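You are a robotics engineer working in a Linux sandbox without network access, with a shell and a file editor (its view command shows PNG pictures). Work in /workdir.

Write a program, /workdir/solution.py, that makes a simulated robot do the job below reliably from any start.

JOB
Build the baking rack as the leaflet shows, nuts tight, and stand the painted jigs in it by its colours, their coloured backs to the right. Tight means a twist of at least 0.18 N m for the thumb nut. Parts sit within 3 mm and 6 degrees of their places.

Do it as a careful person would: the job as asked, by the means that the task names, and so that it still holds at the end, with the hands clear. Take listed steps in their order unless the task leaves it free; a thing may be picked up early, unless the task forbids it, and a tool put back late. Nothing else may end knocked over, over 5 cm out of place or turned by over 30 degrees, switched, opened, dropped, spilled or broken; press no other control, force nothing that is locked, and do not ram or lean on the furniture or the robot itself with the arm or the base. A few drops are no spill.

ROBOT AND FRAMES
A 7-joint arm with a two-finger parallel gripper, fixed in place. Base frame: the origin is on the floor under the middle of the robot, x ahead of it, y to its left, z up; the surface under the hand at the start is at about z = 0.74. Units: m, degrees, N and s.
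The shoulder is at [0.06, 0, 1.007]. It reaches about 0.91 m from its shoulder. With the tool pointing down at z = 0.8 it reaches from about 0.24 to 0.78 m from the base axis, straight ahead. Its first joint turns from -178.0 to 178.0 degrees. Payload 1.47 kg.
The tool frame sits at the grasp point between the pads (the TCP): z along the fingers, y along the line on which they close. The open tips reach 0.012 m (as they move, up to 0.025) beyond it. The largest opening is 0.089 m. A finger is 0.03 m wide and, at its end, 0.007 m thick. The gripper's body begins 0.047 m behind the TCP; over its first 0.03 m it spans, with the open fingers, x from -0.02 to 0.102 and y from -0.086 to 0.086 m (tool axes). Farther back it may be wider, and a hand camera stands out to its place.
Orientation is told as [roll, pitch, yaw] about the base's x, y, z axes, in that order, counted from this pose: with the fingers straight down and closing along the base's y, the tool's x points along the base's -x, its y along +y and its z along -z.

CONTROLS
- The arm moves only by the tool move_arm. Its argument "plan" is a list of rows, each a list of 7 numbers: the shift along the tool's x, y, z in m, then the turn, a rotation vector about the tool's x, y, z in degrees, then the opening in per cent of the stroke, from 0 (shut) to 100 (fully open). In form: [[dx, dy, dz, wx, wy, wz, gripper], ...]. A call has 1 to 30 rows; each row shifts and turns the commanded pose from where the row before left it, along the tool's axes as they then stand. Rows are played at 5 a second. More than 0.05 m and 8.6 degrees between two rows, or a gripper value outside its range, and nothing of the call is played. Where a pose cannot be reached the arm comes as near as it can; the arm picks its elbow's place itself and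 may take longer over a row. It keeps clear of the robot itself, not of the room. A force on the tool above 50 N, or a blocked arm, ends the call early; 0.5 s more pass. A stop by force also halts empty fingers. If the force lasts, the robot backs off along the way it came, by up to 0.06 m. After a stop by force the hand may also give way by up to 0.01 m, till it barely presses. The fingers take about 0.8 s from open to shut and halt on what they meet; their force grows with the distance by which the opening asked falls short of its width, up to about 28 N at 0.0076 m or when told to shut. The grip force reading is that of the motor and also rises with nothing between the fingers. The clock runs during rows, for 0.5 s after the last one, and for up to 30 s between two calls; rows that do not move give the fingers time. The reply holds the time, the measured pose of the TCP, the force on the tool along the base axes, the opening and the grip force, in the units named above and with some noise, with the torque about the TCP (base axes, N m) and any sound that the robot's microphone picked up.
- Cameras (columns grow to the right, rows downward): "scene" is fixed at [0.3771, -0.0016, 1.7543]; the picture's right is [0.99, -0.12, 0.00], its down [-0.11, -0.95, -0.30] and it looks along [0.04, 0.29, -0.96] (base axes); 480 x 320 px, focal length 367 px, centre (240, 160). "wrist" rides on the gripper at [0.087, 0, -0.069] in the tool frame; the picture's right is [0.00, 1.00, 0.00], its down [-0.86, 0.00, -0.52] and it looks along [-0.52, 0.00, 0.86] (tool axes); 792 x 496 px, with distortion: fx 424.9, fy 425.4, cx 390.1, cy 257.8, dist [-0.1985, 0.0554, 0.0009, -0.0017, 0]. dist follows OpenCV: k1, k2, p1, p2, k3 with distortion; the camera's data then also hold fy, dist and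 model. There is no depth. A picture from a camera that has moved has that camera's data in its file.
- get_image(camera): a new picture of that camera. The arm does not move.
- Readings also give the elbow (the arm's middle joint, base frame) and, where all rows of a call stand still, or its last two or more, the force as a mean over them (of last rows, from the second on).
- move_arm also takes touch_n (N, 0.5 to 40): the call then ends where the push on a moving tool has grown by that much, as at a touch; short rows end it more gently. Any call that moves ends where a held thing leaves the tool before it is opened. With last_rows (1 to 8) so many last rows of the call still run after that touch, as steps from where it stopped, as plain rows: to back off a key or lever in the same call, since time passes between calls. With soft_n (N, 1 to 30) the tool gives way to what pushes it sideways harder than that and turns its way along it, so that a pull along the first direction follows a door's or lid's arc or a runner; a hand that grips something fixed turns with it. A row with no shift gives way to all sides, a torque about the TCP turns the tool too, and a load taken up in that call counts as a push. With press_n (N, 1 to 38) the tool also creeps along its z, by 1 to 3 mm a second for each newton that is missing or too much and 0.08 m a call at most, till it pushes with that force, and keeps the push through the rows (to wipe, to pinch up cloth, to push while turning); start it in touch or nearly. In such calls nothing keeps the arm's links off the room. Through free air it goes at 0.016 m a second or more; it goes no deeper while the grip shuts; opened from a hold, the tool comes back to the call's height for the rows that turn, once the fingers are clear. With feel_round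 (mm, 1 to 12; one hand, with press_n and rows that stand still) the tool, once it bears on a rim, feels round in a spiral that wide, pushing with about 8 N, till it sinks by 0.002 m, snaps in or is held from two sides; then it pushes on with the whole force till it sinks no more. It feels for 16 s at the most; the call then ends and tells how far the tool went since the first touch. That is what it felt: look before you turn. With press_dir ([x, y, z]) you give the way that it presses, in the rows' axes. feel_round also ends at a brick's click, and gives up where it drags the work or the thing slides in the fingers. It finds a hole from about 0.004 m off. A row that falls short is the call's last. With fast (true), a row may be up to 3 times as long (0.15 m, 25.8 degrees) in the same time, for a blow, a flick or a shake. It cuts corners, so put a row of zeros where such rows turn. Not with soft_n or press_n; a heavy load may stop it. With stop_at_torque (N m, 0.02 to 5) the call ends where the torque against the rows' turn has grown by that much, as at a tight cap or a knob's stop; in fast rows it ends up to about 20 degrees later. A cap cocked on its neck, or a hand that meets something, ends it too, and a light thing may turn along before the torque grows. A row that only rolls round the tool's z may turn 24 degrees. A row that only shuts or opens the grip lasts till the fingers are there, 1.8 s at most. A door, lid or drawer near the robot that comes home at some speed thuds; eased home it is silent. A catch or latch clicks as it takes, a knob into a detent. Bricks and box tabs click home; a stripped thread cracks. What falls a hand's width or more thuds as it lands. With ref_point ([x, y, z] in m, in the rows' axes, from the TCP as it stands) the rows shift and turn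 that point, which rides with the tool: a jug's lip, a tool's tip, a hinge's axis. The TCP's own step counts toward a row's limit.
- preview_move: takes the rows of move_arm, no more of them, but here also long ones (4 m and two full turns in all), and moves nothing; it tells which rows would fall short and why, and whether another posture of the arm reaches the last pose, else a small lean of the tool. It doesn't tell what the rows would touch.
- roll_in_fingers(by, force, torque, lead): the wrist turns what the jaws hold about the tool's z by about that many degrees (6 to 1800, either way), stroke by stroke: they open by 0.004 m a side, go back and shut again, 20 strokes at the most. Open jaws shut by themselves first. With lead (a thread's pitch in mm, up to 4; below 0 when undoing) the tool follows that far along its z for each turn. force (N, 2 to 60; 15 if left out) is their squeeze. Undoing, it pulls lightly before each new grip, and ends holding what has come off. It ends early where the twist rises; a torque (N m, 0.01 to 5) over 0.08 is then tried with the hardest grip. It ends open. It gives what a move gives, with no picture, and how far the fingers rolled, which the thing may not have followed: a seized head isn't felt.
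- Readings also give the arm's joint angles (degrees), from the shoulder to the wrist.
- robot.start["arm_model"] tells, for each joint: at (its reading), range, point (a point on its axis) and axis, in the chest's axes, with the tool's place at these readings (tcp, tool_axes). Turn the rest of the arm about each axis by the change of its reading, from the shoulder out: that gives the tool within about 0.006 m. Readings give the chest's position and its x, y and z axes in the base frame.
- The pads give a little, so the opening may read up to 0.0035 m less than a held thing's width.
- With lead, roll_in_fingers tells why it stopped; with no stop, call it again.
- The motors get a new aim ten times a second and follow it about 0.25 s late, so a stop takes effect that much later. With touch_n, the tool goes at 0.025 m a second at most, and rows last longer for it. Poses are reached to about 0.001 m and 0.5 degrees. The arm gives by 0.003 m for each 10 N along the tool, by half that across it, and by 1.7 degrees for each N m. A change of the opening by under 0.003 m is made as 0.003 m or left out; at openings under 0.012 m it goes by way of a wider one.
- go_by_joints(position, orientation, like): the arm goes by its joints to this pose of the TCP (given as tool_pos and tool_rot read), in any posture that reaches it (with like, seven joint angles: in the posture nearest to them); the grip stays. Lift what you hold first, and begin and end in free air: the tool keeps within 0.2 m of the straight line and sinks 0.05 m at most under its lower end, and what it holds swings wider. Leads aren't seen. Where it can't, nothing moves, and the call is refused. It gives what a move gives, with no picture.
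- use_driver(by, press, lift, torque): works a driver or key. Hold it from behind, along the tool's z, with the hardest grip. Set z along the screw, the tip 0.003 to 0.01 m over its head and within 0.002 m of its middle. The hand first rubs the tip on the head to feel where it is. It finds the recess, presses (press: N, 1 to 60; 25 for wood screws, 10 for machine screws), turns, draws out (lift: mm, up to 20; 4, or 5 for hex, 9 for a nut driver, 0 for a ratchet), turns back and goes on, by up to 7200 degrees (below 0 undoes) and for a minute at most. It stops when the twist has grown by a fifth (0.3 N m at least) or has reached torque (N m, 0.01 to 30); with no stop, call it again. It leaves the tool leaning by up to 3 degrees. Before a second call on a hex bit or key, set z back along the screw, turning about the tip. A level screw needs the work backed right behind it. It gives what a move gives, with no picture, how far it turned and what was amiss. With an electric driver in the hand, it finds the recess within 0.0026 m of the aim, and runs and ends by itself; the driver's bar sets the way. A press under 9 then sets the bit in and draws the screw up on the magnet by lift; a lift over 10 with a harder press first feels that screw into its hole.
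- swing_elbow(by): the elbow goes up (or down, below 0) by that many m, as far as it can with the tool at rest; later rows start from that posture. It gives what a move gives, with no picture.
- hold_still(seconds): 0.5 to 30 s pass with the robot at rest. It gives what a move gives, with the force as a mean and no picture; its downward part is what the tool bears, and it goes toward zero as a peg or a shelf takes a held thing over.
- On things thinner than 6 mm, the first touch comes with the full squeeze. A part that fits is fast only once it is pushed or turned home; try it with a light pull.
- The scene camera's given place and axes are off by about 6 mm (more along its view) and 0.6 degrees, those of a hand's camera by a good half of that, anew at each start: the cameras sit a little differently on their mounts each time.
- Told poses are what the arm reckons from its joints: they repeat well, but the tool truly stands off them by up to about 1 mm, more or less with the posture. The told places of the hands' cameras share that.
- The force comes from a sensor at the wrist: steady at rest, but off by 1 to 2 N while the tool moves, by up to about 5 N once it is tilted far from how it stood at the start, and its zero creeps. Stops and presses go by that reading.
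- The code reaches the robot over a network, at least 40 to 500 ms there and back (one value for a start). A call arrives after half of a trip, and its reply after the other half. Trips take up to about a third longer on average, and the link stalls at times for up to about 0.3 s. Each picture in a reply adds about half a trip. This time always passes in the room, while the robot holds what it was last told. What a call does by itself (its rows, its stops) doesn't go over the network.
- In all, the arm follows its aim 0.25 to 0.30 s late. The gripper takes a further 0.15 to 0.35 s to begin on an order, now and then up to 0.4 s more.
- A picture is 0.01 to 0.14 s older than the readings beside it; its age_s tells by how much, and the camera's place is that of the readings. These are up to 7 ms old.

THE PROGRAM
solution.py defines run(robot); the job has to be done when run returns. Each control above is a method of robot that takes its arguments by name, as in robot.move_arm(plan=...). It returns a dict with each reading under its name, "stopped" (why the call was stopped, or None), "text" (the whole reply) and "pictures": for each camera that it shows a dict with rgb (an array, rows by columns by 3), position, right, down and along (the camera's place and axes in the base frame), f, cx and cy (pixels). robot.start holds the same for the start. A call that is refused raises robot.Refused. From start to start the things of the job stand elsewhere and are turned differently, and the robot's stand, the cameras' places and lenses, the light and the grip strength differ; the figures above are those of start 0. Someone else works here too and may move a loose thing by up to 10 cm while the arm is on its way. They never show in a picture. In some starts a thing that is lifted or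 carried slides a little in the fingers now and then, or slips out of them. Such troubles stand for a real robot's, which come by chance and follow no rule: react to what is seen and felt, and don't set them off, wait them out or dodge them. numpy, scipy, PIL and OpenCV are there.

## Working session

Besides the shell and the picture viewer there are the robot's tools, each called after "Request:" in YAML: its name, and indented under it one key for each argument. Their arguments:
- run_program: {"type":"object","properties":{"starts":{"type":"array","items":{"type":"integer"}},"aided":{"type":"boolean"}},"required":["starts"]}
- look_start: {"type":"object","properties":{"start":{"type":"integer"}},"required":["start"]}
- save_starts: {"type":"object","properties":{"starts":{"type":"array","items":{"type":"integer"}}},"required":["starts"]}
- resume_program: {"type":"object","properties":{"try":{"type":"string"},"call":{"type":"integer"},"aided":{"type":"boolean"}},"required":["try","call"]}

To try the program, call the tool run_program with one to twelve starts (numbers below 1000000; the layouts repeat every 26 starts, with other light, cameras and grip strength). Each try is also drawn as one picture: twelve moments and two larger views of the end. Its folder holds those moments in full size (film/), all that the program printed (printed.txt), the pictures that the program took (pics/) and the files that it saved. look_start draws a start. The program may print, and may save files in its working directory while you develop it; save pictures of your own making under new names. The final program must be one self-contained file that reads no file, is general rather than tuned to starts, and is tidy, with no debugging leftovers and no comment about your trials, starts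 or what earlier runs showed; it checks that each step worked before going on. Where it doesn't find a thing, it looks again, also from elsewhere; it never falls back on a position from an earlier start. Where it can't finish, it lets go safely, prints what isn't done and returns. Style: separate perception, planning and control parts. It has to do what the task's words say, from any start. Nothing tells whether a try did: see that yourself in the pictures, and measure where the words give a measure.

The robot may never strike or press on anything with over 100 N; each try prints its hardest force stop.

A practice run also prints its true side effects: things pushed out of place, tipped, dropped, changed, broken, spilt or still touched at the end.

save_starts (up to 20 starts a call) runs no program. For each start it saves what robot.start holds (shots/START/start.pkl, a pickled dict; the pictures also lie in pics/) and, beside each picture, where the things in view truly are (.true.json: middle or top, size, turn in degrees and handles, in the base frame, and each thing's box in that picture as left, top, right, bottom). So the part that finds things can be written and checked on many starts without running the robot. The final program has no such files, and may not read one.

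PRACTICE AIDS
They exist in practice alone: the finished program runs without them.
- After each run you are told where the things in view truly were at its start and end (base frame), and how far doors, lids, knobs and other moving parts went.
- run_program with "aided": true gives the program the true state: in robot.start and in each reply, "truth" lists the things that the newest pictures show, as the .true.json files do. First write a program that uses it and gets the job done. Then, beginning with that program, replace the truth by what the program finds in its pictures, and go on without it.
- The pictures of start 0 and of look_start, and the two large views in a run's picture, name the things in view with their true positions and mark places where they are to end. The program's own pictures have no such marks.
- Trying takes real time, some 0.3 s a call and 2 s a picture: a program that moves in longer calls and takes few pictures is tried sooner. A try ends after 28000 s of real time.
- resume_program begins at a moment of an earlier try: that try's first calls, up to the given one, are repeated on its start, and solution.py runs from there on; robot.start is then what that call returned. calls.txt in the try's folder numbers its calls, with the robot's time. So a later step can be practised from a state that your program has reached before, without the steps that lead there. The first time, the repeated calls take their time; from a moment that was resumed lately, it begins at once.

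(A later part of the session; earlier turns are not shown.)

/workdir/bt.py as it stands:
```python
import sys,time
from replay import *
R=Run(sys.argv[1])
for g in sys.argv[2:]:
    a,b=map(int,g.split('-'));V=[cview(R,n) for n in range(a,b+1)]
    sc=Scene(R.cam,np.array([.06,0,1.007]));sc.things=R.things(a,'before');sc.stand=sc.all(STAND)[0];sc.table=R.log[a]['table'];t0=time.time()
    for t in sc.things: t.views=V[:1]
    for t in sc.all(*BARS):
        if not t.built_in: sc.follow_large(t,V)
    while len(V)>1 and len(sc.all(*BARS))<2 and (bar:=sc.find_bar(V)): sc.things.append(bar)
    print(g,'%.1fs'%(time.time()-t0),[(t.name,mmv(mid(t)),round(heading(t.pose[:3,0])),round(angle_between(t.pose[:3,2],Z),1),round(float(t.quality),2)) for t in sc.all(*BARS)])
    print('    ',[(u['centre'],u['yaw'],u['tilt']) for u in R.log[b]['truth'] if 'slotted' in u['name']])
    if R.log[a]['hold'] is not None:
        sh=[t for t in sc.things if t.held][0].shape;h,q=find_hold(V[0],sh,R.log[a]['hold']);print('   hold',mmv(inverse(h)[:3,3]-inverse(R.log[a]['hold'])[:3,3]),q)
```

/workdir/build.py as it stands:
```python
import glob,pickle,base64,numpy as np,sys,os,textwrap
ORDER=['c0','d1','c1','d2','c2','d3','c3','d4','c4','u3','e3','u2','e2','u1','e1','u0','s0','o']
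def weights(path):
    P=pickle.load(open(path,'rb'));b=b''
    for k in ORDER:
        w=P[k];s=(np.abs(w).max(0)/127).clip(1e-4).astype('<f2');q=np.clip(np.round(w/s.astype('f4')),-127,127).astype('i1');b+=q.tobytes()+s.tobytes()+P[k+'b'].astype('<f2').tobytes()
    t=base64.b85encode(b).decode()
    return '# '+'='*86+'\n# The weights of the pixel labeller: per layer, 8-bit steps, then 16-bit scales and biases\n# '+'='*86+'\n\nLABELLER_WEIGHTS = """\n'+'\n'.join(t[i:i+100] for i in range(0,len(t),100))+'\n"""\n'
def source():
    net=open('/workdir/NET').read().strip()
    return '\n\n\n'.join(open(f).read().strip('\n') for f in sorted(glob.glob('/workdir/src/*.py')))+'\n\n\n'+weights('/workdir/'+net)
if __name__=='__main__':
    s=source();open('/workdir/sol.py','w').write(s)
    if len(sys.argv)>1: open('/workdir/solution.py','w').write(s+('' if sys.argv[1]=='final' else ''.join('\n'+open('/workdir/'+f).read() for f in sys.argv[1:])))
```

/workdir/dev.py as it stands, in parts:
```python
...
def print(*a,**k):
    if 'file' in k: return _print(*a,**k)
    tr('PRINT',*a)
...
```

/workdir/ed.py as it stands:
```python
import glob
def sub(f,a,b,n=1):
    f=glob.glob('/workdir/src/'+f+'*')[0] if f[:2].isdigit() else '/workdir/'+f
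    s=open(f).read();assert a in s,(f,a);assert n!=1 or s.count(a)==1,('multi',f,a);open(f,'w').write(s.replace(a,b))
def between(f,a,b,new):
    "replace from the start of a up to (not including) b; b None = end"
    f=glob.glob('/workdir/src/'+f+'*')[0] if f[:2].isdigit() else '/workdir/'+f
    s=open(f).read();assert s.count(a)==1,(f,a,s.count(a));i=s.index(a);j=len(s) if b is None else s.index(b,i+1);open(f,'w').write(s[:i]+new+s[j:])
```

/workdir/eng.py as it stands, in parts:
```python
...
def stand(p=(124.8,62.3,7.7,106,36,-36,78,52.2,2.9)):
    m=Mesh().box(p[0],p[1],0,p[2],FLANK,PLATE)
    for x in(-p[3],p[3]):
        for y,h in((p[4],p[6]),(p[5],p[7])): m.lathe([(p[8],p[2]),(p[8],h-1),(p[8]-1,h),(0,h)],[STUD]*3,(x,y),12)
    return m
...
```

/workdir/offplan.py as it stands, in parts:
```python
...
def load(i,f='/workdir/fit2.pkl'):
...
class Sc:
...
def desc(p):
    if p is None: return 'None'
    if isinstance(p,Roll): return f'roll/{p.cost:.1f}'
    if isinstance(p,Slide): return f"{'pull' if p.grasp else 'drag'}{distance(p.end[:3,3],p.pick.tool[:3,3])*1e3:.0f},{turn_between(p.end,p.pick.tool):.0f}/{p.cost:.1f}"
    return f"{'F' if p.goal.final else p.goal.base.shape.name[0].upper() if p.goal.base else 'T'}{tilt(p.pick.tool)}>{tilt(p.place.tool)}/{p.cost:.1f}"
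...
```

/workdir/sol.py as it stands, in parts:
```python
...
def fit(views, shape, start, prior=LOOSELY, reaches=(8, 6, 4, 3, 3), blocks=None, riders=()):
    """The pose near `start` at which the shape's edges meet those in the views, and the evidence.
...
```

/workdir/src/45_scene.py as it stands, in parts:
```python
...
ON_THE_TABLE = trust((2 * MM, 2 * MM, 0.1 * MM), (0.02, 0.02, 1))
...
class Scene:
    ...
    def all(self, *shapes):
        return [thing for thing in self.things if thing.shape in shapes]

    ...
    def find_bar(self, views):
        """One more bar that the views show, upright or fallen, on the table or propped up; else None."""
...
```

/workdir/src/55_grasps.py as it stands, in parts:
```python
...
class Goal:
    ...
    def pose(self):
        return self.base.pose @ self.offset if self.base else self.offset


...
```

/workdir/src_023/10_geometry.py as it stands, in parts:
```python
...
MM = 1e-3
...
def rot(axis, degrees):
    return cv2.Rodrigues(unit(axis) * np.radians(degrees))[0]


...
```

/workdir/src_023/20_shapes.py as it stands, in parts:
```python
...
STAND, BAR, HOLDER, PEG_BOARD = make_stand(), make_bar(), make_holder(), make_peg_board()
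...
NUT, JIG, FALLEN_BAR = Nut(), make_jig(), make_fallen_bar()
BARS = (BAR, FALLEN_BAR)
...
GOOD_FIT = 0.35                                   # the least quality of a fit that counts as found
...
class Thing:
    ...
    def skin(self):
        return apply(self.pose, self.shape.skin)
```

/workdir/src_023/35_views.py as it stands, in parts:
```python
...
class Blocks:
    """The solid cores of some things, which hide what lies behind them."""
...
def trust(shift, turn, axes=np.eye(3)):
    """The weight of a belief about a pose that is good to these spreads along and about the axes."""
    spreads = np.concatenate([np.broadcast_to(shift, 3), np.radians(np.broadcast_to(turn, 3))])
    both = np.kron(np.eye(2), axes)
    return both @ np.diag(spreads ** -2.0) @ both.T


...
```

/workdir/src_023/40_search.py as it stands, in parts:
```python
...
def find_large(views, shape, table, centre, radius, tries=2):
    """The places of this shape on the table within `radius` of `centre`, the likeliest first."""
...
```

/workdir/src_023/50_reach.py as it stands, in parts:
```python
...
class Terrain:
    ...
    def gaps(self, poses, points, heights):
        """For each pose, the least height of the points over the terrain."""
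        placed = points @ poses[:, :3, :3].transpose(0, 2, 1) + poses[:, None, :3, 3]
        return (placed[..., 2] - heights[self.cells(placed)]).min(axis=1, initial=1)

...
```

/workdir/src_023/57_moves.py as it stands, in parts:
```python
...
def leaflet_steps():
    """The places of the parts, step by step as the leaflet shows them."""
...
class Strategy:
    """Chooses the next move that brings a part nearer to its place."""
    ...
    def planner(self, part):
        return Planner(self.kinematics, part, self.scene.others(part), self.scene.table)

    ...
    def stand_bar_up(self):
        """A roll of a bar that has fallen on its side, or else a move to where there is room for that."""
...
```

```bash
cd /workdir && cat src/65_looking* src/40_search*; cat dev.py
```

```text
# ======================================================================================
# Control: travelling and looking
# ======================================================================================

class Scout:
    """Takes the hand about above the things, and keeps the scene up to date with its camera."""

    def __init__(self, robot):
        self.robot, self.arm = robot, Arm(robot)
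        self.camera = WristCamera(robot.start)
        self.scene = Scene(self.camera, self.arm.kinematics.shoulder)
        self.held, self.hold = None, None         # the part in the fingers, the tool's pose in its frame

    def picture(self):
        return View(self.camera, self.robot.get_image(camera="wrist")["pictures"]["wrist"])

    def reach(self):
        return Reach(self.arm.kinematics, self.scene.others(self.held), self.scene.table)

    def hand(self):
        width = round(self.arm.width, 3)
        hand = hand_between(width, width)
        return hand.holding(apply(inverse(self.hold), self.held.shape.skin)) if self.held else hand

    def rise(self):
        """Goes straight up to the travel height."""
        lack = self.scene.table + TRAVEL_HEIGHT - self.hand().lowest(self.arm.aim)
        if lack > 2 * MM:
            self.arm.move(shifted(self.arm.aim, lack * Z))

    def swing(self, posture, tool, splits=3):
        """Goes to a posture by the joints: in one go, else in parts, else by rows along the same way."""
        arm = self.arm
        try:
            arm.swing(posture, tool)
        except NoWay:
            middle = (arm.posture + posture) / 2
            if splits:
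                self.swing(middle, arm.kinematics.tool_at(middle), splits - 1)
                self.swing(posture, tool, splits - 1)
            else:
                arm.move(arm.kinematics.tool_at(middle), tool, step=0.015)
        if arm.stopped:
            raise Trouble(f"stopped on the way ({arm.stopped})")

    def travel(self, station, reach):
        arm = self.arm
        way = reach.route(arm.posture, station.posture, self.hand(), 0.03 if self.held else 1)
        if way:
            for posture in way[:-1]:
                self.swing(posture, arm.kinematics.tool_at(posture))
            self.swing(station.posture, station.above)
        if not way or distance(arm.tool[:3, 3], station.above[:3, 3]) > 5 * MM or turn_between(arm.tool, station.above) > 3:
            arm.kinematics.refused.append(station.posture)
            raise NoWay("there is no clear way for the arm")

    def views_of(self, target, count=2, span=0.2, headroom=TRAVEL_HEIGHT, earlier=(), near_side=False):
        """Pictures of the target from sides that differ from each other and from the earlier ones."""
        if self.arm.opening < FULL_OPENING:
            self.arm.set_opening(FULL_OPENING)
        reach, views = self.reach(), list(earlier)
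        blocks = Blocks(thing for thing in self.scene.things if distance(thing.centre, target) > 0.03)
        options = []
        for farther in (0, 0.08, 0.16):
            if len(options) < count:
                options += reach.viewpoints(self.camera.mount, target, span + farther, headroom, blocks)
        if near_side:
            outward = unit((target - self.arm.kinematics.shoulder) * (1, 1, 0))
            options = [(back, station) for back, station in options if back @ outward < 0.2]

        def cost(option):
            back, station = option
            apart = min((angle_between(back, view.eye - target) for view in views), default=90)
            return station.cost + np.abs(station.posture - self.arm.posture).max() / 100 + max(0, 38 - apart) / 6

        while options and len(views) < len(earlier) + count:
            options.sort(key=cost)
            _, station = options.pop(0)
            try:
                self.travel(station, reach)
            except NoWay:
                continue
            views.append(self.picture())
        return views

    def look_at(self, target, count=2, span=0.2, earlier=()):
        self.scene.update(self.views_of(target, count, span, earlier=earlier))

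    def spot(self, across, away):
        """A point on the table, from the stand along its edges: to the right and away from the robot."""
        stand = self.scene.stand.pose
        side = np.sign(stand[:3, 1] @ (stand[:3, 3] - self.arm.kinematics.shoulder))
        return apply(stand, (side * across, side * away, 0))

    def high_views(self, targets):
        return [view for target in targets for view in self.views_of(target, 2, 0.4, 0.29, near_side=True)]

    def find_stand(self):
        """Looks from high up where the scene camera points and, failing that, all round."""
        overview, shoulder = self.robot.start["pictures"]["scene"], self.arm.kinematics.shoulder
        eye, along = np.array(overview["position"]), np.array(overview["along"])
        aim = eye + along * (self.scene.table - eye[2]) / along[2]
        for turn in (0, 30, -30, 65, -65, 100, -100):
            target = shoulder + rot(Z, turn) @ (aim - shoulder)
            views = self.high_views([target])
            calibrate(self.camera, views, [], (30, 20, 12, 6, 3))
            if self.scene.find_stand(views, target, 0.27):
                return views
        raise Trouble("the stand was not found")

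    def first_survey(self):
        views = self.find_stand()
        views += self.high_views([self.spot(-0.15, 0.02), self.spot(0.33, 0.02)])
        self.scene.find_furniture(views)
        views += self.sweep(0.0, 1)
        self.scene.find_furniture(views)
        self.scene.update(views)

    def sweep(self, offset, count):
        """Pictures of the whole work area."""
        across = np.linspace(-0.26, 0.29, 6) + offset
        spots = [(x, -0.15 + offset) for x in across] + [(x, 0.05 + offset) for x in across[::-1]]
        views = []
        for spot in spots:
            last = views[-1:]
            views += self.views_of(self.spot(*spot), count, 0.27, earlier=last)[len(last):]
        return views
# ======================================================================================
# Perception: finding things
# ======================================================================================

NOMINAL_TABLE_HEIGHT = 0.74
RESTING = trust((6 * MM, 6 * MM, 0.01 * MM), (0.01, 0.01, 10))


class PlanMap:
    """How far the views agree that a level plane shows some labels: from -1 (no) to 1 (yes)."""

    CELL = 4 * MM

    def __init__(self, views, labels, height, centre, radius, against=-1):
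        steps = np.arange(-radius, radius, self.CELL)
        self.origin = np.array([centre[0] - radius, centre[1] - radius, height])
        points = self.origin + np.dstack([*np.meshgrid(steps + radius, steps + radius),
                                          np.zeros((len(steps),) * 2)])
        total = weights = 0
        for view in views:
            pixels, seen = view.unhidden(points)
            shown = view.label_at(pixels)
            seen &= shown & (labels | against) != 0
            total = total + seen * np.where(shown & labels, 1, -1)
            weights = weights + seen
        self.values = (total / (weights + 0.1)).astype(np.float32)

    def at(self, points):
        cells = np.clip(np.round((points - self.origin) / self.CELL).astype(int), 0, len(self.values) - 1)
        return self.values[cells[..., 1], cells[..., 0]]

    def take_rectangle(self, length, width):
        """The pose and score of the best rectangle of that size, which then leaves the map."""
        size, best = len(self.values), (-np.inf,)
        inner = tuple(int(side / self.CELL / 2) * 2 + 1 for side in (length, width))
        outer = (inner[0] + 4, inner[1] + 4)
        for yaw in np.arange(0, 180, 3.0):
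            turn = cv2.getRotationMatrix2D((size / 2, size / 2), yaw, 1)
            turned = cv2.warpAffine(self.values, turn, (size, size))
            inside, both = (cv2.boxFilter(turned, -1, box, normalize=False) for box in (inner, outer))
            scores = inside / np.prod(inner) - 0.3 * (both - inside) / (np.prod(outer) - np.prod(inner))
            _, score, _, at = cv2.minMaxLoc(scores)
            if score > best[0]:
                best = score, yaw, cv2.invertAffineTransform(turn) @ (*at, 1)
        score, yaw, at = best
        corners = cv2.boxPoints((tuple(at), inner, yaw))
        cv2.fillConvexPoly(self.values, np.round(corners).astype(np.int32), -0.5)
        return flat_pose(*(self.origin + self.CELL * np.append(at, 0)), yaw), score


# The labels, height, length and width of the top by which a large thing is found.
TOPS = {STAND: (PLATE | STUD, 0.008, 0.25, 0.125), BAR: (BAR_TOP | HOLE, 0.028, 0.236, 0.018),
        HOLDER: (HOLDER_TOP | HOLE, 0.03, 0.22, 0.086), PEG_BOARD: (WOOD, 0.012, 0.229, 0.106),
        OTHER_BOARD: (WOOD, 0.012, 0.251, 0.128), LEAFLET: (PAPER, 0.005, 0.42, 0.04),
        FALLEN_BAR: (BRIGHT_METAL | PLATE, 0.018, 0.19, 0.028)}


def find_large(views, shape, table, centre, radius, tries=2):
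    """The places of this shape on the table within `radius` of `centre`, the likeliest first."""
    labels, height, length, width = TOPS[shape]
    against = TABLE | FLOOR | PAPER if labels == WOOD else -1     # the boards are crowded with things
    plan = PlanMap(views, labels, table + height, centre, radius + length / 2, against)
    found = []
    for _ in range(tries):
        top, score = plan.take_rectangle(length, width)
        if score < 0.2:
            break
        foot = shifted(top, -height * Z)
        turns = (0, 180) if shape in (STAND, LEAFLET, FALLEN_BAR) else (0,) if shape is BAR else (90,)
        lead = -0.02 * Y if shape is LEAFLET else np.zeros(3)
        fits = [fit(views, shape, foot @ pose(rot(Z, turn)) @ pose(p=lead), LEVEL, (16, 10, 6, 4, 3))
                for turn in turns]
        place, evidence = max(fits, key=lambda result: result[1].support)
        if distance(place[:2, 3], centre[:2]) < radius:
            found.append((score + evidence.quality, Thing(shape, place, views=views[:1], quality=evidence.quality)))
    return [thing for _, thing in sorted(found, key=lambda pair: -pair[0])]


def match_faces(views, shape, turns, places, blocks):
    """For many poses at once: how much of the surface falls on pixels with its labels."""
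    points = np.einsum("nij,kj->nki", turns, shape.marks) + places[:, None]
    normals = np.einsum("nij,kj->nki", turns, shape.mark_normals)
    scores = np.zeros(len(turns))
    for view in views:
        if view.unhidden(places[:1], blocks)[1][0]:
            pixels, seen = view.project(points)
            labels = view.label_at(pixels)
            worth = np.select([labels & shape.mark_labels != 0, labels & (shape.body | FINGER) != 0],
                              [1, 0.1], -1)
            facing = np.maximum(normals @ unit(view.eye - places[0]), 0)
            scores += (worth * facing * seen).sum(axis=1)
    return scores


def free_fits(views, shape, point, blocks):
    """The best fits, turned any way, of a small part of which only a point within it is known."""
    rng = np.random.default_rng(0)
    anchor = JIG_HEAD if shape is JIG else np.zeros(3)
    turns = Rotation.random(700 if shape is JIG else 250, rng).as_matrix()
    anchors = np.tile(point, (len(turns), 1))
    if shape is LONG_SPACER:
        anchors[1:] += turns[1:, :, 2] * rng.uniform(-0.02, 0.02, (len(turns) - 1, 1))
    for spread in (1, 0.7, 0.45, 0.3, 0):
        scores = match_faces(views[:4], shape, turns, anchors - turns @ anchor, blocks)
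        best = []
        for k in np.argsort(-scores)[:200]:
            axes = slice(None) if shape is JIG else slice(2, 3)
            if all(np.abs(turns[k] - turns[j])[:, axes].max() > 0.25 for j in best):
                best.append(k)
            if len(best) == 8:
                break
        if spread:
            jitter = rng.normal(size=(len(best), 40, 6)) * spread
            jitter[:, 0] = 0
            anchors = (anchors[best, None] + 3.5 * MM * jitter[..., :3]).reshape(-1, 3)
            turns = (Rotation.from_rotvec(0.25 * jitter[..., 3:].reshape(-1, 3)).as_matrix()
                     @ np.repeat(turns[best], 40, axis=0))
    return [fit(views, shape, pose(turns[k], anchors[k] - turns[k] @ anchor), blocks=blocks) for k in best[:3]]


def resting_fits(views, shape, point, blocks, ground):
    """The best fits of a small part that rests near the point on a level top at this height."""
    anchor = JIG_HEAD if shape is JIG else np.zeros(3)
    steps = np.linspace(-1, 1, 5) * (0.02 if shape is LONG_SPACER else 0.007)
    spots = point + np.array([(x, y, 0) for x in steps for y in steps])
    starts = []
    for turn in resting_turns(shape):
        turns = np.array([rot(Z, yaw) @ turn for yaw in range(0, 360, 360 if abs(turn[2, 2]) > 0.99 else 15)])
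        turns, places = np.repeat(turns, len(spots), axis=0), (spots - (turns @ anchor)[:, None]).reshape(-1, 3)
        places[:, 2] = ground - (shape.skin @ turn[2]).min()
        scores = match_faces(views[:4], shape, turns, places, blocks)
        starts.append(pose(turns[scores.argmax()], places[scores.argmax()]))
    prior = trust((6 * MM, 6 * MM, 0.1 * MM), (1, 1, 10)) if shape is JIG else RESTING
    return [fit(views, shape, start, prior, (14, 9, 6, 4, 3, 3), blocks) for start in starts]


def nearest_views(views, point, blocks, count=6):
    """Views that show the point from near by, and from different sides."""
    left, chosen = [view for view in views if view.unhidden(point[None], blocks)[1][0]], []

    def cost(view):
        apart = min((angle_between(view.eye - point, other.eye - point) for other in chosen), default=25)
        return distance(view.eye, point) + 0.008 * max(0, 25 - apart)

    while left and len(chosen) < count:
        left.sort(key=cost)
        chosen.append(left.pop(0))
    return chosen


def give_depth(views, point):
    """Whether the views see the point from sides that differ enough to tell how far away it is."""
    return any(angle_between(first.eye - point, second.eye - point) > 15
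               for first, second in itertools.combinations(views, 2))


def jig_colour(views, place):
    points = apply(place, JIG.marks[JIG.mark_labels == PAINT])
    labels = np.concatenate([view.label_at(view.project(points)[0]) for view in views])
    return max(COLOURS, key=lambda name: np.count_nonzero(labels == COLOURS[name]))


def share_showing(labels, views, part, blocks):
    """The share of the part's visible surface at whose place the views show one of the labels."""
    points, normals = apply(part.pose, part.shape.marks), part.shape.mark_normals @ part.pose[:3, :3].T
    showing = total = 0
    for view in views:
        pixels, seen = view.unhidden(points, blocks)
        seen &= normals @ unit(view.eye - part.centre) > 0.3
        showing += np.count_nonzero(view.label_at(pixels[seen]) & labels)
        total += np.count_nonzero(seen)
    return showing / (total + 5)


def cover(mask, view, thing):
    """Marks the pixels that a small part accounts for."""
    pixels, seen = view.project(apply(thing.pose, thing.shape.points[::2]))
    if seen.any():
        hull = cv2.convexHull(np.round(pixels).astype(np.int32))
        cv2.fillConvexPoly(mask, hull, 1)
        cv2.polylines(mask, [hull], True, 1, 5)


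KINDS = ((BRASS | BRASS_END, (LONG_SPACER, SHORT_SPACER)), (KNURL | NUT_TOP, (NUT,)),
         (PAINT | BELLY | EYE, (JIG,)))


def unexplained(view, labels, things):
    """Per pixel: 1 where it shows the labels, -1 where not, 0 where a known small part is."""
    known = np.zeros(view.labels.shape[1:], np.uint8)
    for thing in things:
        if thing.shape in SMALL_PARTS:
            cover(known, view, thing)
    region = cv2.morphologyEx(view.region(labels), cv2.MORPH_CLOSE, np.ones((9, 9), np.uint8))
    return np.where(known, 0, 2 * region.astype(np.int8) - 1).astype(np.int8)


def blob_rays(view, votes, table):
    """Points at all likely heights on the rays through the unexplained blobs of one view."""
    solid = cv2.morphologyEx((votes > 0).astype(np.uint8), cv2.MORPH_OPEN, np.ones((5, 5), np.uint8))
    _, _, stats, centroids = cv2.connectedComponentsWithStats(solid)
    heights = table + np.arange(0.005, 0.115, 0.003)
    rays = [view.pose[:3, :3] @ view.camera.ray(centroid)
            for centroid, area in zip(centroids[1:], stats[1:, cv2.CC_STAT_AREA]) if area > 60]
    return [view.eye + ray * ((heights - view.eye[2]) / ray[2])[:, None] for ray in rays if ray[2] < 0]


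def discover(views, things, wanted, table, allowed, identify):
    """The parts of the wanted shapes that are not yet among `things`.

    `allowed` tests their places, and `identify` gives the part that best fits at a point."""
    blocks = Blocks(thing for thing in things if thing.shape not in SMALL_PARTS)
    found = []
    for labels, shapes in KINDS:
        refuted = []
        for _ in range(30 if set(shapes) & set(wanted) else 0):
            votes = [unexplained(view, labels, things + found) for view in views]
            rays = [ray for view, vote in zip(views, votes) for ray in blob_rays(view, vote, table)]
            if not rays:
                break
            points = np.vstack(rays)
            ayes = noes = 0
            for view, vote in zip(views, votes):
                pixels, seen = view.unhidden(points, blocks)
                soft = cv2.blur(vote.astype(np.float32), (13, 13))
                value = seen * cv2.remap(soft, pixels[None].astype(np.float32), None, 0)[0]
                ayes, noes = ayes + np.maximum(value, 0), noes + np.maximum(-value, 0)
            scores = np.where(allowed(points) & (ayes > 1.2), (ayes - 2 * noes) / (ayes + noes + 1), 0)
            for point in refuted:
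                scores[np.linalg.norm(points - point, axis=1) < 0.015] = 0
            if scores.max() < 0.15:
                break
            point = points[scores.argmax()]
            near = nearest_views(views, point, blocks)
            thing = identify(shapes, point, near, blocks)
            apart = all(distance(thing.centre, other.centre) > 0.008 for other in things + found
                        if other.shape in SMALL_PARTS)
            filled = give_depth(near, point) and share_showing(thing.shape.body, near, thing, blocks) > 0.8
            if thing.quality > GOOD_FIT - 0.17 * filled and apart:
                found.append(thing)
            else:
                refuted.append(point)
    return found


import os,pickle,time,traceback,sys,json
cv2.setNumThreads(1)
_C=open('moves.txt','w',buffering=1);_J=open('joints.txt','w',buffering=1);_T=open('trace.txt','w',buffering=1);_LOG=[];_W=[None];_c0=time.process_time()
def tr(*a):
    w=_W[0];print('%4.0f %3.0f'%(w.arm.reading['t'] if w else 0,time.process_time()-_c0),*a,file=_T)
def mmv(v): return (np.asarray(v)*1e3).round(1).tolist()
def tilt(T): return round(np.degrees(np.arccos(-T[2,2]*.9999)))
def desc(p):
    if p is None: return 'None'
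    n=f'{p.part.name}@{mmv(apply(inverse(_W[0].scene.stand.pose),p.part.centre))} up{p.part.pose[2,2]:.2f} q{p.part.quality:.2f} '
    if isinstance(p,Slide): return n+f"{'pull' if p.grasp else 'drag'}{distance(p.end[:3,3],p.pick.tool[:3,3])*1e3:.0f}/{p.cost:.1f}"
    if isinstance(p,Tightening): return n+'tighten'
    if isinstance(p,Roll): return n+'roll/%.1f'%p.cost
    return n+f"{'F' if p.goal.final else p.goal.base.shape.name[0].upper() if p.goal.base else 'T'}{tilt(p.pick.tool)}>{tilt(p.place.tool)}/{p.cost:.1f} {p.grasp.family[:2]} pad{PAD_POINTS[p.grasp.family[2]].tolist()} open{(p.pick.opening-p.grasp.width)*1e3:.0f}"
def wrap(cls,name,after):
    f=getattr(cls,name)
    def g(self,*a,**k):
        try: r=f(self,*a,**k)
        except (Trouble,Stale) as e:
            if not getattr(e,'seen',0): e.seen=1;tr('  !!',name,type(e).__name__,e)
            raise
        after(self,r,*a,**k);return r
    setattr(cls,name,g)
def snap(w): return [(t.name,t.pose.copy(),t.built_in,t is w.held,t.quality,id(t)) for t in w.scene.things]
def _pic(w,v):
    v.n=len(_LOG);_LOG.append(dict(t=w.arm.reading['t'],told=v.told,tool=v.tool,width=w.arm.width,corr=w.camera.correction,before=snap(w),hold=w.hold if w.held else None,truth=_TR[0],caller=sys._getframe(2).f_code.co_name,table=w.scene.table,posture=w.arm.posture))
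wrap(Scout,'picture',_pic)
_up=Scene.update
def _update(sc,views,held=None):
    old={t:t.centre.copy() for t in sc.things};r=_up(sc,views,held);w=_W[0]
    msg=[f'-{t.name}' for t in old if t not in sc.things]+[f'+{t.name}{mmv(apply(inverse(sc.stand.pose),t.centre))}q{t.quality:.2f}' for t in sc.things if t not in old]+[f'~{t.name}{mmv(t.centre-old[t])}q{t.quality:.2f}' for t in sc.things if t in old and distance(t.centre,old[t])>1.2e-3]
    tr('    see',[v.n for v in views][::max(1,len(views)-1)],'stand q%.2f'%sc.stand.quality,*msg)
    for v in views: _LOG[v.n]['after']=snap(w)
    if len(views)>1: pickle.dump(_LOG,open('log.pkl','wb'))
    return r
Scene.update=_update
_fh=find_hold
def find_hold(view,shape,hold):
    h,q=_fh(view,shape,hold);A,B=inverse(hold),inverse(h);c=JIG_HEAD if shape is JIG else np.zeros(3)
    tr('    hold',view.n,mmv(apply(B,c)-apply(A,c)),np.degrees(rotvec(B[:3,:3]@A[:3,:3].T)).round(1).tolist(),'q%.2f'%q)
    return h,q
wrap(Strategy,'next_move',lambda s,r,pl:tr('PLAN',len(pl),pl[0].name.split(' (')[0],'::',desc(r)))
wrap(Worker,'lower',lambda s,r,*a,**k:r and tr('    lower short',round(r*1e3,1),s.arm.force.round(1).tolist(),sys._getframe(2).f_code.co_name))
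wrap(Worker,'grip',lambda s,r,m:tr('  grip w%.1f f%.0f'%(s.arm.width*1e3,s.arm.reading['grasp_force'])))
wrap(Worker,'seat',lambda s,r,g,t:tr('  seat',r,mmv(s.arm.tool[:3,3]-t[:3,3]),s.arm.force.round(1).tolist()))
wrap(Worker,'transfer',lambda s,r,m:m.goal.final and tr('  result',mmv(apply(inverse(s.scene.stand.pose),m.part.centre)),'q%.2f'%m.part.quality,'misfit %.2f'%min(misfit(m.part,p,s.scene.stand) for st in leaflet_steps() for p in st if p.shape is m.part.shape)))
for n in('approach','travel','recover','drag','pull','deliver'): wrap(Worker,n,lambda *a,**k:0)
_call=Arm.call
def _c(a,control,**k):
    z=a.tool[2,3];q0=a.posture
    if a.reading['t']>_CAP[0]: raise TimeoutError
    try: _call(a,control,**k)
    except Trouble as e:
        if control=='go_by_joints': print('NO',q0.round().tolist(),np.round(k['like']).tolist(),str(e)[25:60],file=_J)
        raise
    print('%.1f'%a.reading['t'],control,len(k.get('plan',())),{x:y for x,y in k.items() if x in('touch_n','press_n','feel_round','soft_n')},mmv(np.sum(k['plan'],0)[:3]) if 'plan' in k else '',mmv(a.tool[:3,3]),a.force.round(1).tolist(),'w%.1f'%(a.width*1e3),(a.stopped or '')[:60],'|',a.reading['text'].split('t:')[0][:150].replace('\n',' ') if not a.stopped else '',file=_C)
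    if control=='go_by_joints': print('OK',q0.round().tolist(),np.round(k['like']).tolist(),a.posture.round().tolist(),file=_J)
    if control=='roll_in_fingers': tr('    roll',a.reading.get('fingers rolled'),'dz%.1f'%((a.tool[2,3]-z)*1e3),a.stopped)
    elif 'feel_round' in k: tr('    feel dz%.1f'%((a.tool[2,3]-z)*1e3),a.stopped)
    elif a.stopped and 'touch_n' not in k: tr('    stop',control,a.stopped)
Arm.call=_c
wrap(Job,'search',lambda s,r:tr('SEARCH lost',s.scene.lost))
wrap(Scout,'first_survey',lambda s,r:tr('SURVEY',mmv(s.camera.correction[:3,3]),np.degrees(rotvec(s.camera.correction[:3,:3])).round(2),'table %.1f'%(s.scene.table*1e3),'missing',s.scene.missing(),[(t.name,round(float(t.quality),2)) for t in s.scene.things if t.shape not in SMALL_PARTS]))
_TR=[None];_CAP=[3500];_print=print
def print(*a,**k):
    if 'file' in k: return _print(*a,**k)
    tr('PRINT',*a)
def run(robot):
    _gi=robot.get_image
    def gi(**k):
        r=_gi(**k);_TR[0]=r.get('truth');return r
    robot.get_image=gi
    job=Job(robot);_W[0]=job.worker
    try:
        try: job.do()
        except Trouble as e: print('Giving up',e)
        job.leave()
    except TimeoutError: _print('TIME')
    except Exception: tr(traceback.format_exc());_print(traceback.format_exc()[-300:])
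    pickle.dump(_LOG,open('log.pkl','wb'));tr('END');_print('cpu %.0f pics %d undone %d'%(time.process_time()-_c0,len(_LOG),sum(not p.part for st in job.steps for p in st)))
```

```bash
cd /workdir && cat > p2.py <<'E'
from ed import *
between('45','    def find_bar','    def identify','''    def find_bar(self, views):
        """One more bar that the views show, upright or fallen, on the table or propped up; else None."""
        blocks, options = Blocks(self.things), []
        taken = [other.skin for other in self.all(HOLDER, *BARS)]
        for lift, shape in itertools.product((0, 0.012, 0.035), BARS):
            for bar in find_large(views, shape, self.table + lift, self.stand.centre, 0.42, 4):
                prior = trust(15 * MM, (2, 8, 10), bar.pose[:3, :3]) if lift else ON_THE_TABLE
                bar.pose, evidence = fit(views, shape, bar.pose, prior, (16, 10, 6, 4, 3, 3), blocks)
                bar.quality, merit = evidence.quality, evidence.quality - 0.1 * (lift > 0)
                if (merit > GOOD_FIT and evidence.seen > 100 and bar.skin[:, 2].min() > self.table - 3 * MM
                        and all(np.linalg.norm((skin - bar.centre)[:, :2], axis=1).min() > 7 * MM for skin in taken)):
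                    options.append((merit, bar))
        return max(options, key=lambda option: option[0], default=(0, None))[1]

''')
E
python p2.py && python build.py && python bt.py 23_141 61-61 69-70 71-82 92-93 94-105; python bt.py 23_145 51-53 86-88
```

```text
61-61 0.5s [('bar', [423.9, 274.9, 753.7], 139, np.float64(0.0), 0.96), ('bar', [476.4, 293.5, 753.6], 135, np.float64(0.0), 0.93)]
     [([0.424, 0.276, 0.754], -41.0, 0), ([0.476, 0.295, 0.754], -45.0, 0)]
69-70 3.0s [('bar', [423.4, 275.1, 753.7], 139, np.float64(0.0), 0.94)]
     [([0.424, 0.276, 0.754], -41.0, 0), ([0.562, 0.38, 0.757], -38.0, 90)]
71-82 4.1s [('bar', [423.8, 275.2, 753.9], 139, np.float64(0.0), 0.91)]
     [([0.424, 0.276, 0.754], -41.0, 0), ([0.562, 0.38, 0.757], -38.0, 90)]
92-93 4.7s [('bar', [544.5, 370.4, 778.9], 136, np.float64(2.7), 0.7)]
     [([0.545, 0.372, 0.78], -44.0, 4), ([0.561, 0.379, 0.757], -38.0, 90)]
94-105 5.9s [('bar', [544.7, 370.4, 779.0], 136, np.float64(3.3), 0.59)]
     [([0.545, 0.372, 0.78], -44.0, 4), ([0.561, 0.379, 0.757], -38.0, 90)]
51-53 3.5s [('bar', [452.6, 305.7, 768.0], 136, np.float64(0.0), 0.6), ('fallen bar', [332.0, 208.8, 748.7], 135, np.float64(0.0), 0.98)]
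     [([0.332, 0.209, 0.749], -45.0, 90), ([0.451, 0.304, 0.768], -44.0, 0)]
86-88 3.4s [('bar', [451.8, 304.6, 768.1], 136, np.float64(0.0), 0.6), ('fallen bar', [401.8, 188.0, 749.4], 103, np.float64(0.2), 0.95)]
     [([0.401, 0.188, 0.749], -77.0, 90), ([0.451, 0.304, 0.768], -44.0, 0)]
```

```bash
cd /workdir && cat offplan.py | head -60; cat exp6.py; cat lab2.py
```

```text
import os;os.environ['OPENBLAS_NUM_THREADS']='1'
from sol import *
import pickle,time,sys
SH={'stand':STAND,'bar':BAR,'holder':HOLDER,'board':PEG_BOARD,'board2':OTHER_BOARD,'leaflet':LEAFLET,'short':SHORT_SPACER,'long':LONG_SPACER,'nut':NUT}
def load(i,f='/workdir/fit2.pkl'):
    A=pickle.load(open(f,'rb'))[i or 100]
    th=[Thing(SH.get(k,JIG),T.copy(),'' if k in SH else k) for k,T,sc in A if not(k=='nut' and sc<.45)]
    L=[t for t in th if t.shape is LEAFLET][0];th.append(Thing(LEAFLET,L.pose@pose(p=(.62,0,0))))
    for t in th:
        if t.shape in SMALL_PARTS:
            if t.shape is not JIG and abs(t.pose[2,2])>.995: t.pose[:3,:3]=turn_onto(t.pose[:3,2],Z*np.sign(t.pose[2,2]))@t.pose[:3,:3]
            low=t.skin[:,2].min()-.74
            if low<.002: t.pose[2,3]-=low
    return th,Kinematics(pickle.load(open(f'/workdir/shots/{i}/start.pkl','rb')))
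class Sc:
    table=.74
    def __init__(s,th,i): s.things=th;s.five=i==5;s.stand=s.all(STAND)[0];s.F=s.all(LEAFLET)[0].pose@pose(p=(.014-.095*(i==5),-.1243,0))
    def all(s,*sh): return [t for t in s.things if t.shape in sh]
    def on_table(s,p): q=apply(inverse(s.F),p);return (q[...,0]>-.317-.095*s.five)&(q[...,1]>-.244)&(q[...,1]<.25)&(q[...,0]<.35)
    @property
    def table_map(s):
        class M:
            def at(p): q=apply(inverse(s.F),p);return .018+np.minimum(q[...,0]+.317+.095*s.five,q[...,1]+.244)
        return M
    def others(s,*t): return [x for x in s.things if x not in t]
    def in_work_area(s,p): return apply(inverse(s.F),p)[...,0]<.345
    slots=Scene.slots
tilt=lambda T:round(np.degrees(np.arccos(-T[2,2]*.9999)))
def desc(p):
    if p is None: return 'None'
    if isinstance(p,Roll): return f'roll/{p.cost:.1f}'
    if isinstance(p,Slide): return f"{'pull' if p.grasp else 'drag'}{distance(p.end[:3,3],p.pick.tool[:3,3])*1e3:.0f},{turn_between(p.end,p.pick.tool):.0f}/{p.cost:.1f}"
    return f"{'F' if p.goal.final else p.goal.base.shape.name[0].upper() if p.goal.base else 'T'}{tilt(p.pick.tool)}>{tilt(p.place.tool)}/{p.cost:.1f}"
def swung(st,part,shift):
    "crude physics of a drag: the tail gives way"
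    ter=st.planner(part).terrain;sk=thinned(part.skin,2*MM);c=part.centre;g=ter.height_at(c);a=0
    M=lambda s,a:pose(rot(Z,a),c+s*shift)@pose(p=-c)
    for s in np.linspace(0,1,int(np.linalg.norm(shift)/.002)+2):
        a=min((a,a+4,a-4),key=lambda b:(ter.height_at(apply(M(s,b),sk))>np.maximum(sk[:,2],g)+MM).sum()+1.5*(b!=a))
    return M(1,a)
if __name__=='__main__':
  for i in map(int,sys.argv[1:]):
    th,kin=load(i);sc=Sc(th,i);steps=leaflet_steps();st=Strategy(kin,sc,steps);t0=time.time();out=[];q=kin.home
    for step in steps:
        todo=list(step);log=[];n=0
        while todo:
            n+=1
            if not st.parts_for(todo): out.append('none:'+todo[0].shape.name);[setattr(p,'part',1) for p in todo];break
            m=st.next_move(todo) if n<6*len(step) else None
            if not m: pickle.dump(([(t.name,t.pose,t.built_in) for t in th],0),open(f'v/fail{i}.pkl','wb'));log.append('FAIL%s'%[(apply(inverse(sc.F),t.centre)*1e3).round().tolist() for t in st.parts_for(todo)]);[setattr(p,'part',1) for p in todo];break
            if m.cost>2.5 and not(m.part.shape is JIG and m.cost<4 and m.goal.final) or isinstance(m,Slide): log.append(m.part.name[:2]+str(th.index(m.part))+':'+desc(m))
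            m.part.handled+=.25 if isinstance(m,Slide) and not m.grasp else 1
            if isinstance(m,Slide):
                M=m.end@inverse(m.pick.tool)
                if not m.grasp: M=swung(st,m.part,M[:3,3])
                for t in ([sc.stand]+[t for t in th if t.built_in] if m.grasp else [m.part]): t.pose=M@t.pose
                if m.grasp: sc.stand.handled+=1;log[-1]+='>%.0f'%(st.overreach(sc.stand.pose)*1e3)
                continue
            P=st.planner(m.part)
            for k,(a,b,h) in enumerate(((q,m.pick.posture,hand_between(.03,.03)),(m.pick.posture,m.place.posture,P.loaded_hand(m.grasp)))):

def drag_exp(job,lay):
    w=job.worker;arm=w.arm;sc=w.scene;_USE[0]=1;_TR[0]=w.robot.start['truth'];_ofs(w,False);rng=np.random.default_rng(lay)
    F=sc.all(LEAFLET)[0].pose@pose(p=(.014,-.1243,0))
    def room(j,c):
        o=np.vstack([t.skin[::9] for t in sc.others(j)]);q=apply(inverse(F),c)
        return min(np.linalg.norm((o-c)[:,:2],axis=1).min(),q[0]+.325,q[1]+.25,.05+(.6-distance(c[:2],arm.kinematics.shoulder[:2])))
    jig=max((j for j in sc.all(JIG) if abs(j.pose[2,1])>.9 and j.centre[2]<.75),key=lambda j:room(j,j.pose[:3,3]));tr('room',room(jig,jig.pose[:3,3]))
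    def refresh():
        for k in range(2):
            if k: w.views_of(jig.centre,1,.25);arm.set_opening(0)
            else: w.picture()
            us=[u for u in _TR[0] if u['name']==tname(jig) and distance(u['centre'],jig.pose[:3,3])<.04]
            if us:
                u=min(us,key=lambda u:distance(u['centre'],jig.pose[:3,3]));O=jig_options(u,jig.pose)
                if O: jig.pose=min(O,key=lambda T:turn_between(T,jig.pose));return
        raise Trouble('lost')
    w.views_of(jig.centre,1,.25);arm.set_opening(0);refresh();L=.026;hand=hand_between(0,0)
    for it in range(3000):
        name=rng.choice(['nose','nose','nose','hook','back','belly']);d=unit({'nose':jig.pose[:3,2],'hook':-jig.pose[:3,2],'back':jig.pose[:3,0],'belly':-jig.pose[:3,0]}[name]*(1,1,0))
        kind=rng.choice(['flatx','flaty','flaty','lead','trail','par','ylead','ytrail']);force=float(rng.choice([2,4,9]));lean=np.eye(3);side=rng.choice([1,-1])
        off=rng.choice({'flatx':[0,10],'flaty':[0,5,10],'par':[0]}.get(kind,[0,5,9]))
        if name!='nose' and off>5 and kind!='flatx': continue
        pl=Planner(arm.kinematics,jig,sc.others(jig),sc.table);ter=pl.terrain
        if any(ter.gaps(shifted(jig.pose,s*L*d)[None],JIG.skin[::5],ter.fine)[0]<-.002 for s in(.5,1,1.2)) or room(jig,jig.pose[:3,3]+L*d)<min(.035,room(jig,jig.pose[:3,3]))-.002-.01*rng.random(): continue
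        sk=jig.skin;near=sk[np.linalg.norm((sk-jig.centre)[:,:2],axis=1)<8*MM];top=near[near[:,2]>near[:,2].max()-.4*MM].mean(0)
        x=side*(d if kind in('flatx','lead','trail') else np.cross(Z,d));axes=axes_from(-Z,x);spot=np.zeros(3)
        if kind in('lead','trail','ylead','ytrail'): axes=rot(np.cross(Z,d),30 if 'lead' in kind else -30)@axes
        if kind=='par': axes=rot(d,rng.choice([30,-30]))@axes_from(-Z,np.cross(Z,d)*side)
        if kind[:4]!='flat': spot=min(((a*.015,b*.0076,0) for a,b in(((1,0),(-1,0)) if kind[0]!='y' else((0,1),(0,-1)))),key=lambda s:(axes@s)[2])
        tool=pose(axes,top-off*MM*d-axes@(np.array(spot)+fingertip(0)*Z))
        if not ter.clears(np.array([tool,shifted(tool,L*d-.002*Z)]),hand).all(): continue
        st=pl.reach.station(tool,hand)
        if not st or st.cost>2.5: continue
        try: w.travel(st,w.reach())
        except NoWay: continue
        arm.move(shifted(tool,.012*Z),step=.03);arm.rest(3)
        press={"press_n":max(1.,force+arm.force[2]),"press_dir":(-arm.tool[2,:3]).tolist()};f0=arm.force
        w.lower(shifted(tool,-5*MM*Z),2,.017);arm.rest(4,**press);z0=arm.tool[2,3]-tool[2,3];p0=arm.tool[:3,3];before=jig.pose;c0=jig.centre
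        arm.move(shifted(arm.aim,L*d),step=.004,**press);z1=arm.tool[2,3]-tool[2,3];went=(arm.tool[:3,3]-p0)@d;f1=arm.force-f0
        jig.pose=shifted(jig.pose,.6*L*d);arm.move(shifted(arm.aim,.02*Z),step=.01);w.rise();refresh()
        tr('DRAG',name,kind,off,force,'went %.0f got %.0f side %.0f turn %.0f z %.1f %.1f'%(went*1e3,(jig.centre-c0)@d*1e3,(jig.centre-c0)@np.cross(Z,d)*1e3,turn_between(before,jig.pose),z0*1e3,z1*1e3),'F %.1f %.1f'%(f1@d,f1[2]))
def topple(job):
    w=job.worker;arm=w.arm;sc=w.scene
    bar=min(sc.all(BAR),key=lambda b:b.built_in or -distance(b.centre,sc.stand.centre));pl=job.strategy.planner(bar);g,st=pl.square_pick(6);w.grip(Slide(bar,g,st,None,0))
    s=np.sign(bar.pose[:3,1]@(arm.kinematics.shoulder-bar.centre))
    if distance(bar.centre,sc.stand.centre)>.19: s=-s
    e=bar.pose@pose(p=s*.009*Y);t0=arm.tool
    arm.move(*[shifted(e@pose(rot(X,-s*a))@inverse(e)@t0,.008*Z*min(1,a/20)) for a in(10,20,30,42)],touch_n=15);arm.set_opening(.05);arm.move(arm.aim@pose(p=-.04*Z),step=.02);w.rise();w.look_at(bar.centre,3,.25)
_do=Job.do;_cp=Job.complete
def do(job):
    lay=layout_of(job.worker.robot.start['truth']);tr('LAYOUT',lay)
    if lay in(13,1,18,17,24): _CAP[0]=700;drag_exp(job,lay)
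    _CAP[0]=800;job.lay=lay;_do(job)
def cp(job,step):
    if step[0].shape in(LONG_SPACER,SHORT_SPACER) and job.lay in(8,15,4,6):
        topple(job)
        for k in range(4):
            m=job.strategy.stand_bar_up();tr('PLAN',desc(m))
            if not m: break
            try: job.worker.carry_out(m)
            except Stale as s: job.worker.rise();job.worker.look_at(s.spot,2,.22)
            except Trouble: job.worker.recover()
    return _cp(job,step)
Job.do=do;Job.complete=cp
"""lab2.py RUN... : training labels from job runs -> data/jRUN_n.npz"""
import os,sys;os.environ['OPENBLAS_NUM_THREADS']='1'
import numpy as np,cv2,pickle,json
cv2.setNumThreads(1)
import rv,sol as S,eng,fitrest as FR
from labels import ANY,PEGBOX
import types;TP=types.ModuleType('tp');TP.__dict__.update(S.__dict__);exec(open('tpose.py').read(),TP.__dict__)
KEY={'stand':'stand','bar':'bar','holder':'holder','peg board':'board','short spacer':'short','long spacer':'long','nut':'nut','jig':'jig'}
A=pickle.load(open('fit2.pkl','rb'));pic0=rv.START['pictures']['wrist']
def mid(t): return S.apply(t.pose,(0,0,{S.BAR:.014,S.STAND:.039}.get(t.shape,0)))
def tname(t): return {S.BAR:'slotted bar',S.STAND:'baking stand',S.NUT:'thumb nut'}.get(t.shape,t.name.replace('jig','bait fish jig'))
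def one(R,n,out,ths,truth):
    v=R.view(n);P=v.pose;rgb=R.rgb(n);w=R.log[n]['width']
    c=eng.Cam(dict(pic0,rgb=rgb,position=P[:3,3],right=P[:3,0],down=P[:3,1],along=P[:3,2]))
    F=FR.tableframe(out);g=FR.ground(c,F);lab=np.full((496,792),eng.TABLE,'u1');u,vv=g[...,0],g[...,1]
    lab[(u<-.324)|(vv<-.25)|(u>.38)|(vv>.125)&(u>-.23)|(vv>.27)]=ANY;lab[(u<-.345)|(vv<-.27)&(u<.5)]=eng.REST
    if R.layout==5: lab[:]=ANY
    dep=np.full((496,792),9,'f4');ids=np.full((496,792),255,'u1');ign=[]
    for k,T,sc in out:
        if k=='leaflet': eng.render(c,FR.M[k],T,lab,dep)
        if k=='board2':
            if sc>.15: eng.render(c,FR.M[k],T,lab,dep);eng.render(c,PEGBOX,T,lab,dep)
            else: eng.render(c,eng.Mesh().box(90,150,0,55,ANY,ANY),T,lab,dep)
        if k=='board': eng.render(c,FR.M[k],T,lab,dep)
    good=[]
    for t in ths:
        if t.shape.name not in KEY or t.shape is S.PEG_BOARD: continue
        small=t.shape in S.SMALL_PARTS
        if small and not v.project(S.apply(t.pose,t.shape.marks[::9]))[1].any(): good.append(t);continue
        first=any(S.distance(T[:3,3],t.pose[:3,3])<.0015 and s>.45 and (t.shape is not S.JIG or S.turn_between(T,t.pose)<20) for k,T,s in out)
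        B=S.Blocks([o for o in ths if o is not t])
        pri=S.trust(.0006,2.5 if t.shape is S.JIG else 1 if small else .2) if not t.built_in else S.trust(.0007,4 if t.shape is S.JIG else 1.5 if small else .3)
        us=[x for x in truth if x['name']==tname(t)];x=min(us,key=lambda x:S.distance(x['centre'],mid(t)),default=None)
        d=S.distance(x['centre'],mid(t)) if x else None;sure=False
        if t.shape is S.JIG and x and d<.012:
            if t.held: P,c_=TP.held_pose(x,v.tool,R.log[n]['hold'] if R.new else S.on_facet(R.log[n]['hold'],1 if R.log[n]['hold'][1,2]<0 else -1) if S.by_the_edges(R.log[n]['hold']) else R.log[n]['hold'])
            else: P,c_=TP.tpose(x,t.pose,S.trust(.01,3))
            if c_<12 and (t.held or first or x['tilt']<12 or t.quality>.5 and x['centre'][2]<.7465): t.pose=P;sure=True;d=0;pri=S.trust(.0004,1.2)
        T,e=S.fit([v],t.shape,t.pose,pri,(5,4,3),B)
        agree=d is not None and d<.0022 and (not(t.held or t.built_in) or abs(min(x['tilt'],180-x['tilt'])-min(a:=S.angle_between(t.pose[:3,2],S.Z),180-a))<4)
        ok=sure or first and (d is None or d<.003 or d>.02) or agree and (t.built_in or t.held and t.shape is not S.JIG or not small or abs(t.pose[2,2])>.985 and e.quality>.3) or t.built_in and (d is None or d>.02) or e.quality>.55 or t.held and t.shape is S.NUT and e.quality>.2
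        if not ok:
            ign.append((t.pose[:3,3],.047 if t.shape is S.JIG else .03 if small else 1));continue
        good.append(t);eng.render(c,FR.M[KEY[t.shape.name]],T if e.quality>.35 else t.pose,lab,dep,ids,1 if t.held else 0,FR.COL.get(t.colour,eng.BLUE))
    for x in truth:
        if not any(tname(t)==x['name'] and S.distance(mid(t),x['centre'])<.004 for t in good) and max(x['size'])<.3 and any(k in x['name'] for k in('jig','spacer','thumb','slotted','stand')): ign.append((np.array(x['centre']),max(x['size'])/2+.008))
    ray=S.unit(eng.rays(c))
    for p,r in ign: lab[np.linalg.norm(np.cross(ray,(p-c.p)@c.R),axis=2)<r]=255
    fm=v.labels[0]==21;k,lb=cv2.connectedComponents(fm.astype('u1'));fm=np.isin(lb,[j for j in set(lb[-1]) if j]);fm[:270]=0
    held=(ids==1);l2=np.zeros_like(lab);eng.render(c,eng.fingers((14.3,.8,0,14.7,0,7.8),w),v.tool,l2,dep);pads=l2==21
    fm=(fm&~(held&~pads))|(cv2.erode(pads.astype('u1'),np.ones((5,5)))>0)
    lab[fm]=21;return rgb,lab,(lab==255).mean()
def go(r,most=140):
    R=rv.Run(r);R.new=int(r.split('_')[0])>18;R.layout=int(R.d.split('start')[1])%26;out=A[R.layout or 100];N=min(len(R.log),len(R.files))
    n0=next(n for n in range(N) if 'after' not in R.log[n] or R.log[n]['t']>R.log[0]['t'] and R.log[n]['caller']!='views_of');keep=[]
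    for n in range(N):
        e=R.log[n]
        if not any(S.distance(e['tool'][:3,3],R.log[m]['tool'][:3,3])<.02 and S.turn_between(e['tool'],R.log[m]['tool'])<10 and n-m<40 for m in keep): keep.append(n)
    if len(keep)>most: keep=sorted(np.random.default_rng(0).choice(keep,most,False))
    k=0
    for n in keep:
        ths=R.things(n0,'before') if n<n0 else R.things(n)
        if sum(t.shape in S.PART_COUNTS for t in ths)<20: continue
        rgb,lab,f=one(R,n,out,ths,R.log[n]['truth'] or [])
        if f<.5: np.savez_compressed(f'data/j{r}_{n}.npz',rgb=rgb,lab=lab);k+=1
    print(r,N,len(keep),k,flush=True)
if __name__=='__main__':
    import multiprocessing as mp;mp.Pool(2).map(go,sys.argv[1:],1)
```

```bash
cd /workdir && cat > offroll.py <<'E'
from offplan import *
rng=np.random.default_rng(0)
for i in map(int,sys.argv[1:]):
  th,kin=load(i);out=[]
  for k in range(2):
   for s in (1,-1):
    th,kin=load(i);sc=Sc(th,i);steps=leaflet_steps();st=Strategy(kin,sc,steps);t0=time.time()
    b=sc.all(BAR)[k];b.shape=FALLEN_BAR;b.pose=b.pose@pose(rot(Z,90-90*s))@pose(p=.023*Y*rng.uniform(0,1))
    if st.planner(b).terrain.gaps(b.pose[None],FALLEN_BAR.skin[::5],st.planner(b).terrain.fine)[0]<-.002: out.append('x');continue
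    m=st.stand_bar_up();d=desc(m)
    if isinstance(m,Transfer): b.pose=m.goal.pose;d+=' '+desc(st.stand_bar_up())
    out.append(d+' %.0fs'%(time.time()-t0))
  print(i,out,flush=True)
E
time python offroll.py 2 6 8 11 15 21 24
```

```text
2 ['None 2s', 'None 2s', 'None 1s', 'None 0s']
6 ['x', 'None 1s', 'None 0s', 'x']
8 ['T1>1/3.1 roll/1.0 1s', 'T1>1/1.2 roll/1.0 1s', 'None 0s', 'None 0s']
11 ['x', 'None 1s', 'x', 'None 0s']
15 ['None 0s', 'None 0s', 'None 0s', 'None 0s']
21 ['None 1s', 'None 1s', 'None 0s', 'None 0s']
24 ['None 1s', 'None 1s', 'None 0s', 'None 0s']
real	0m18.158s
user	0m17.121s
sys	0m0.667s
```

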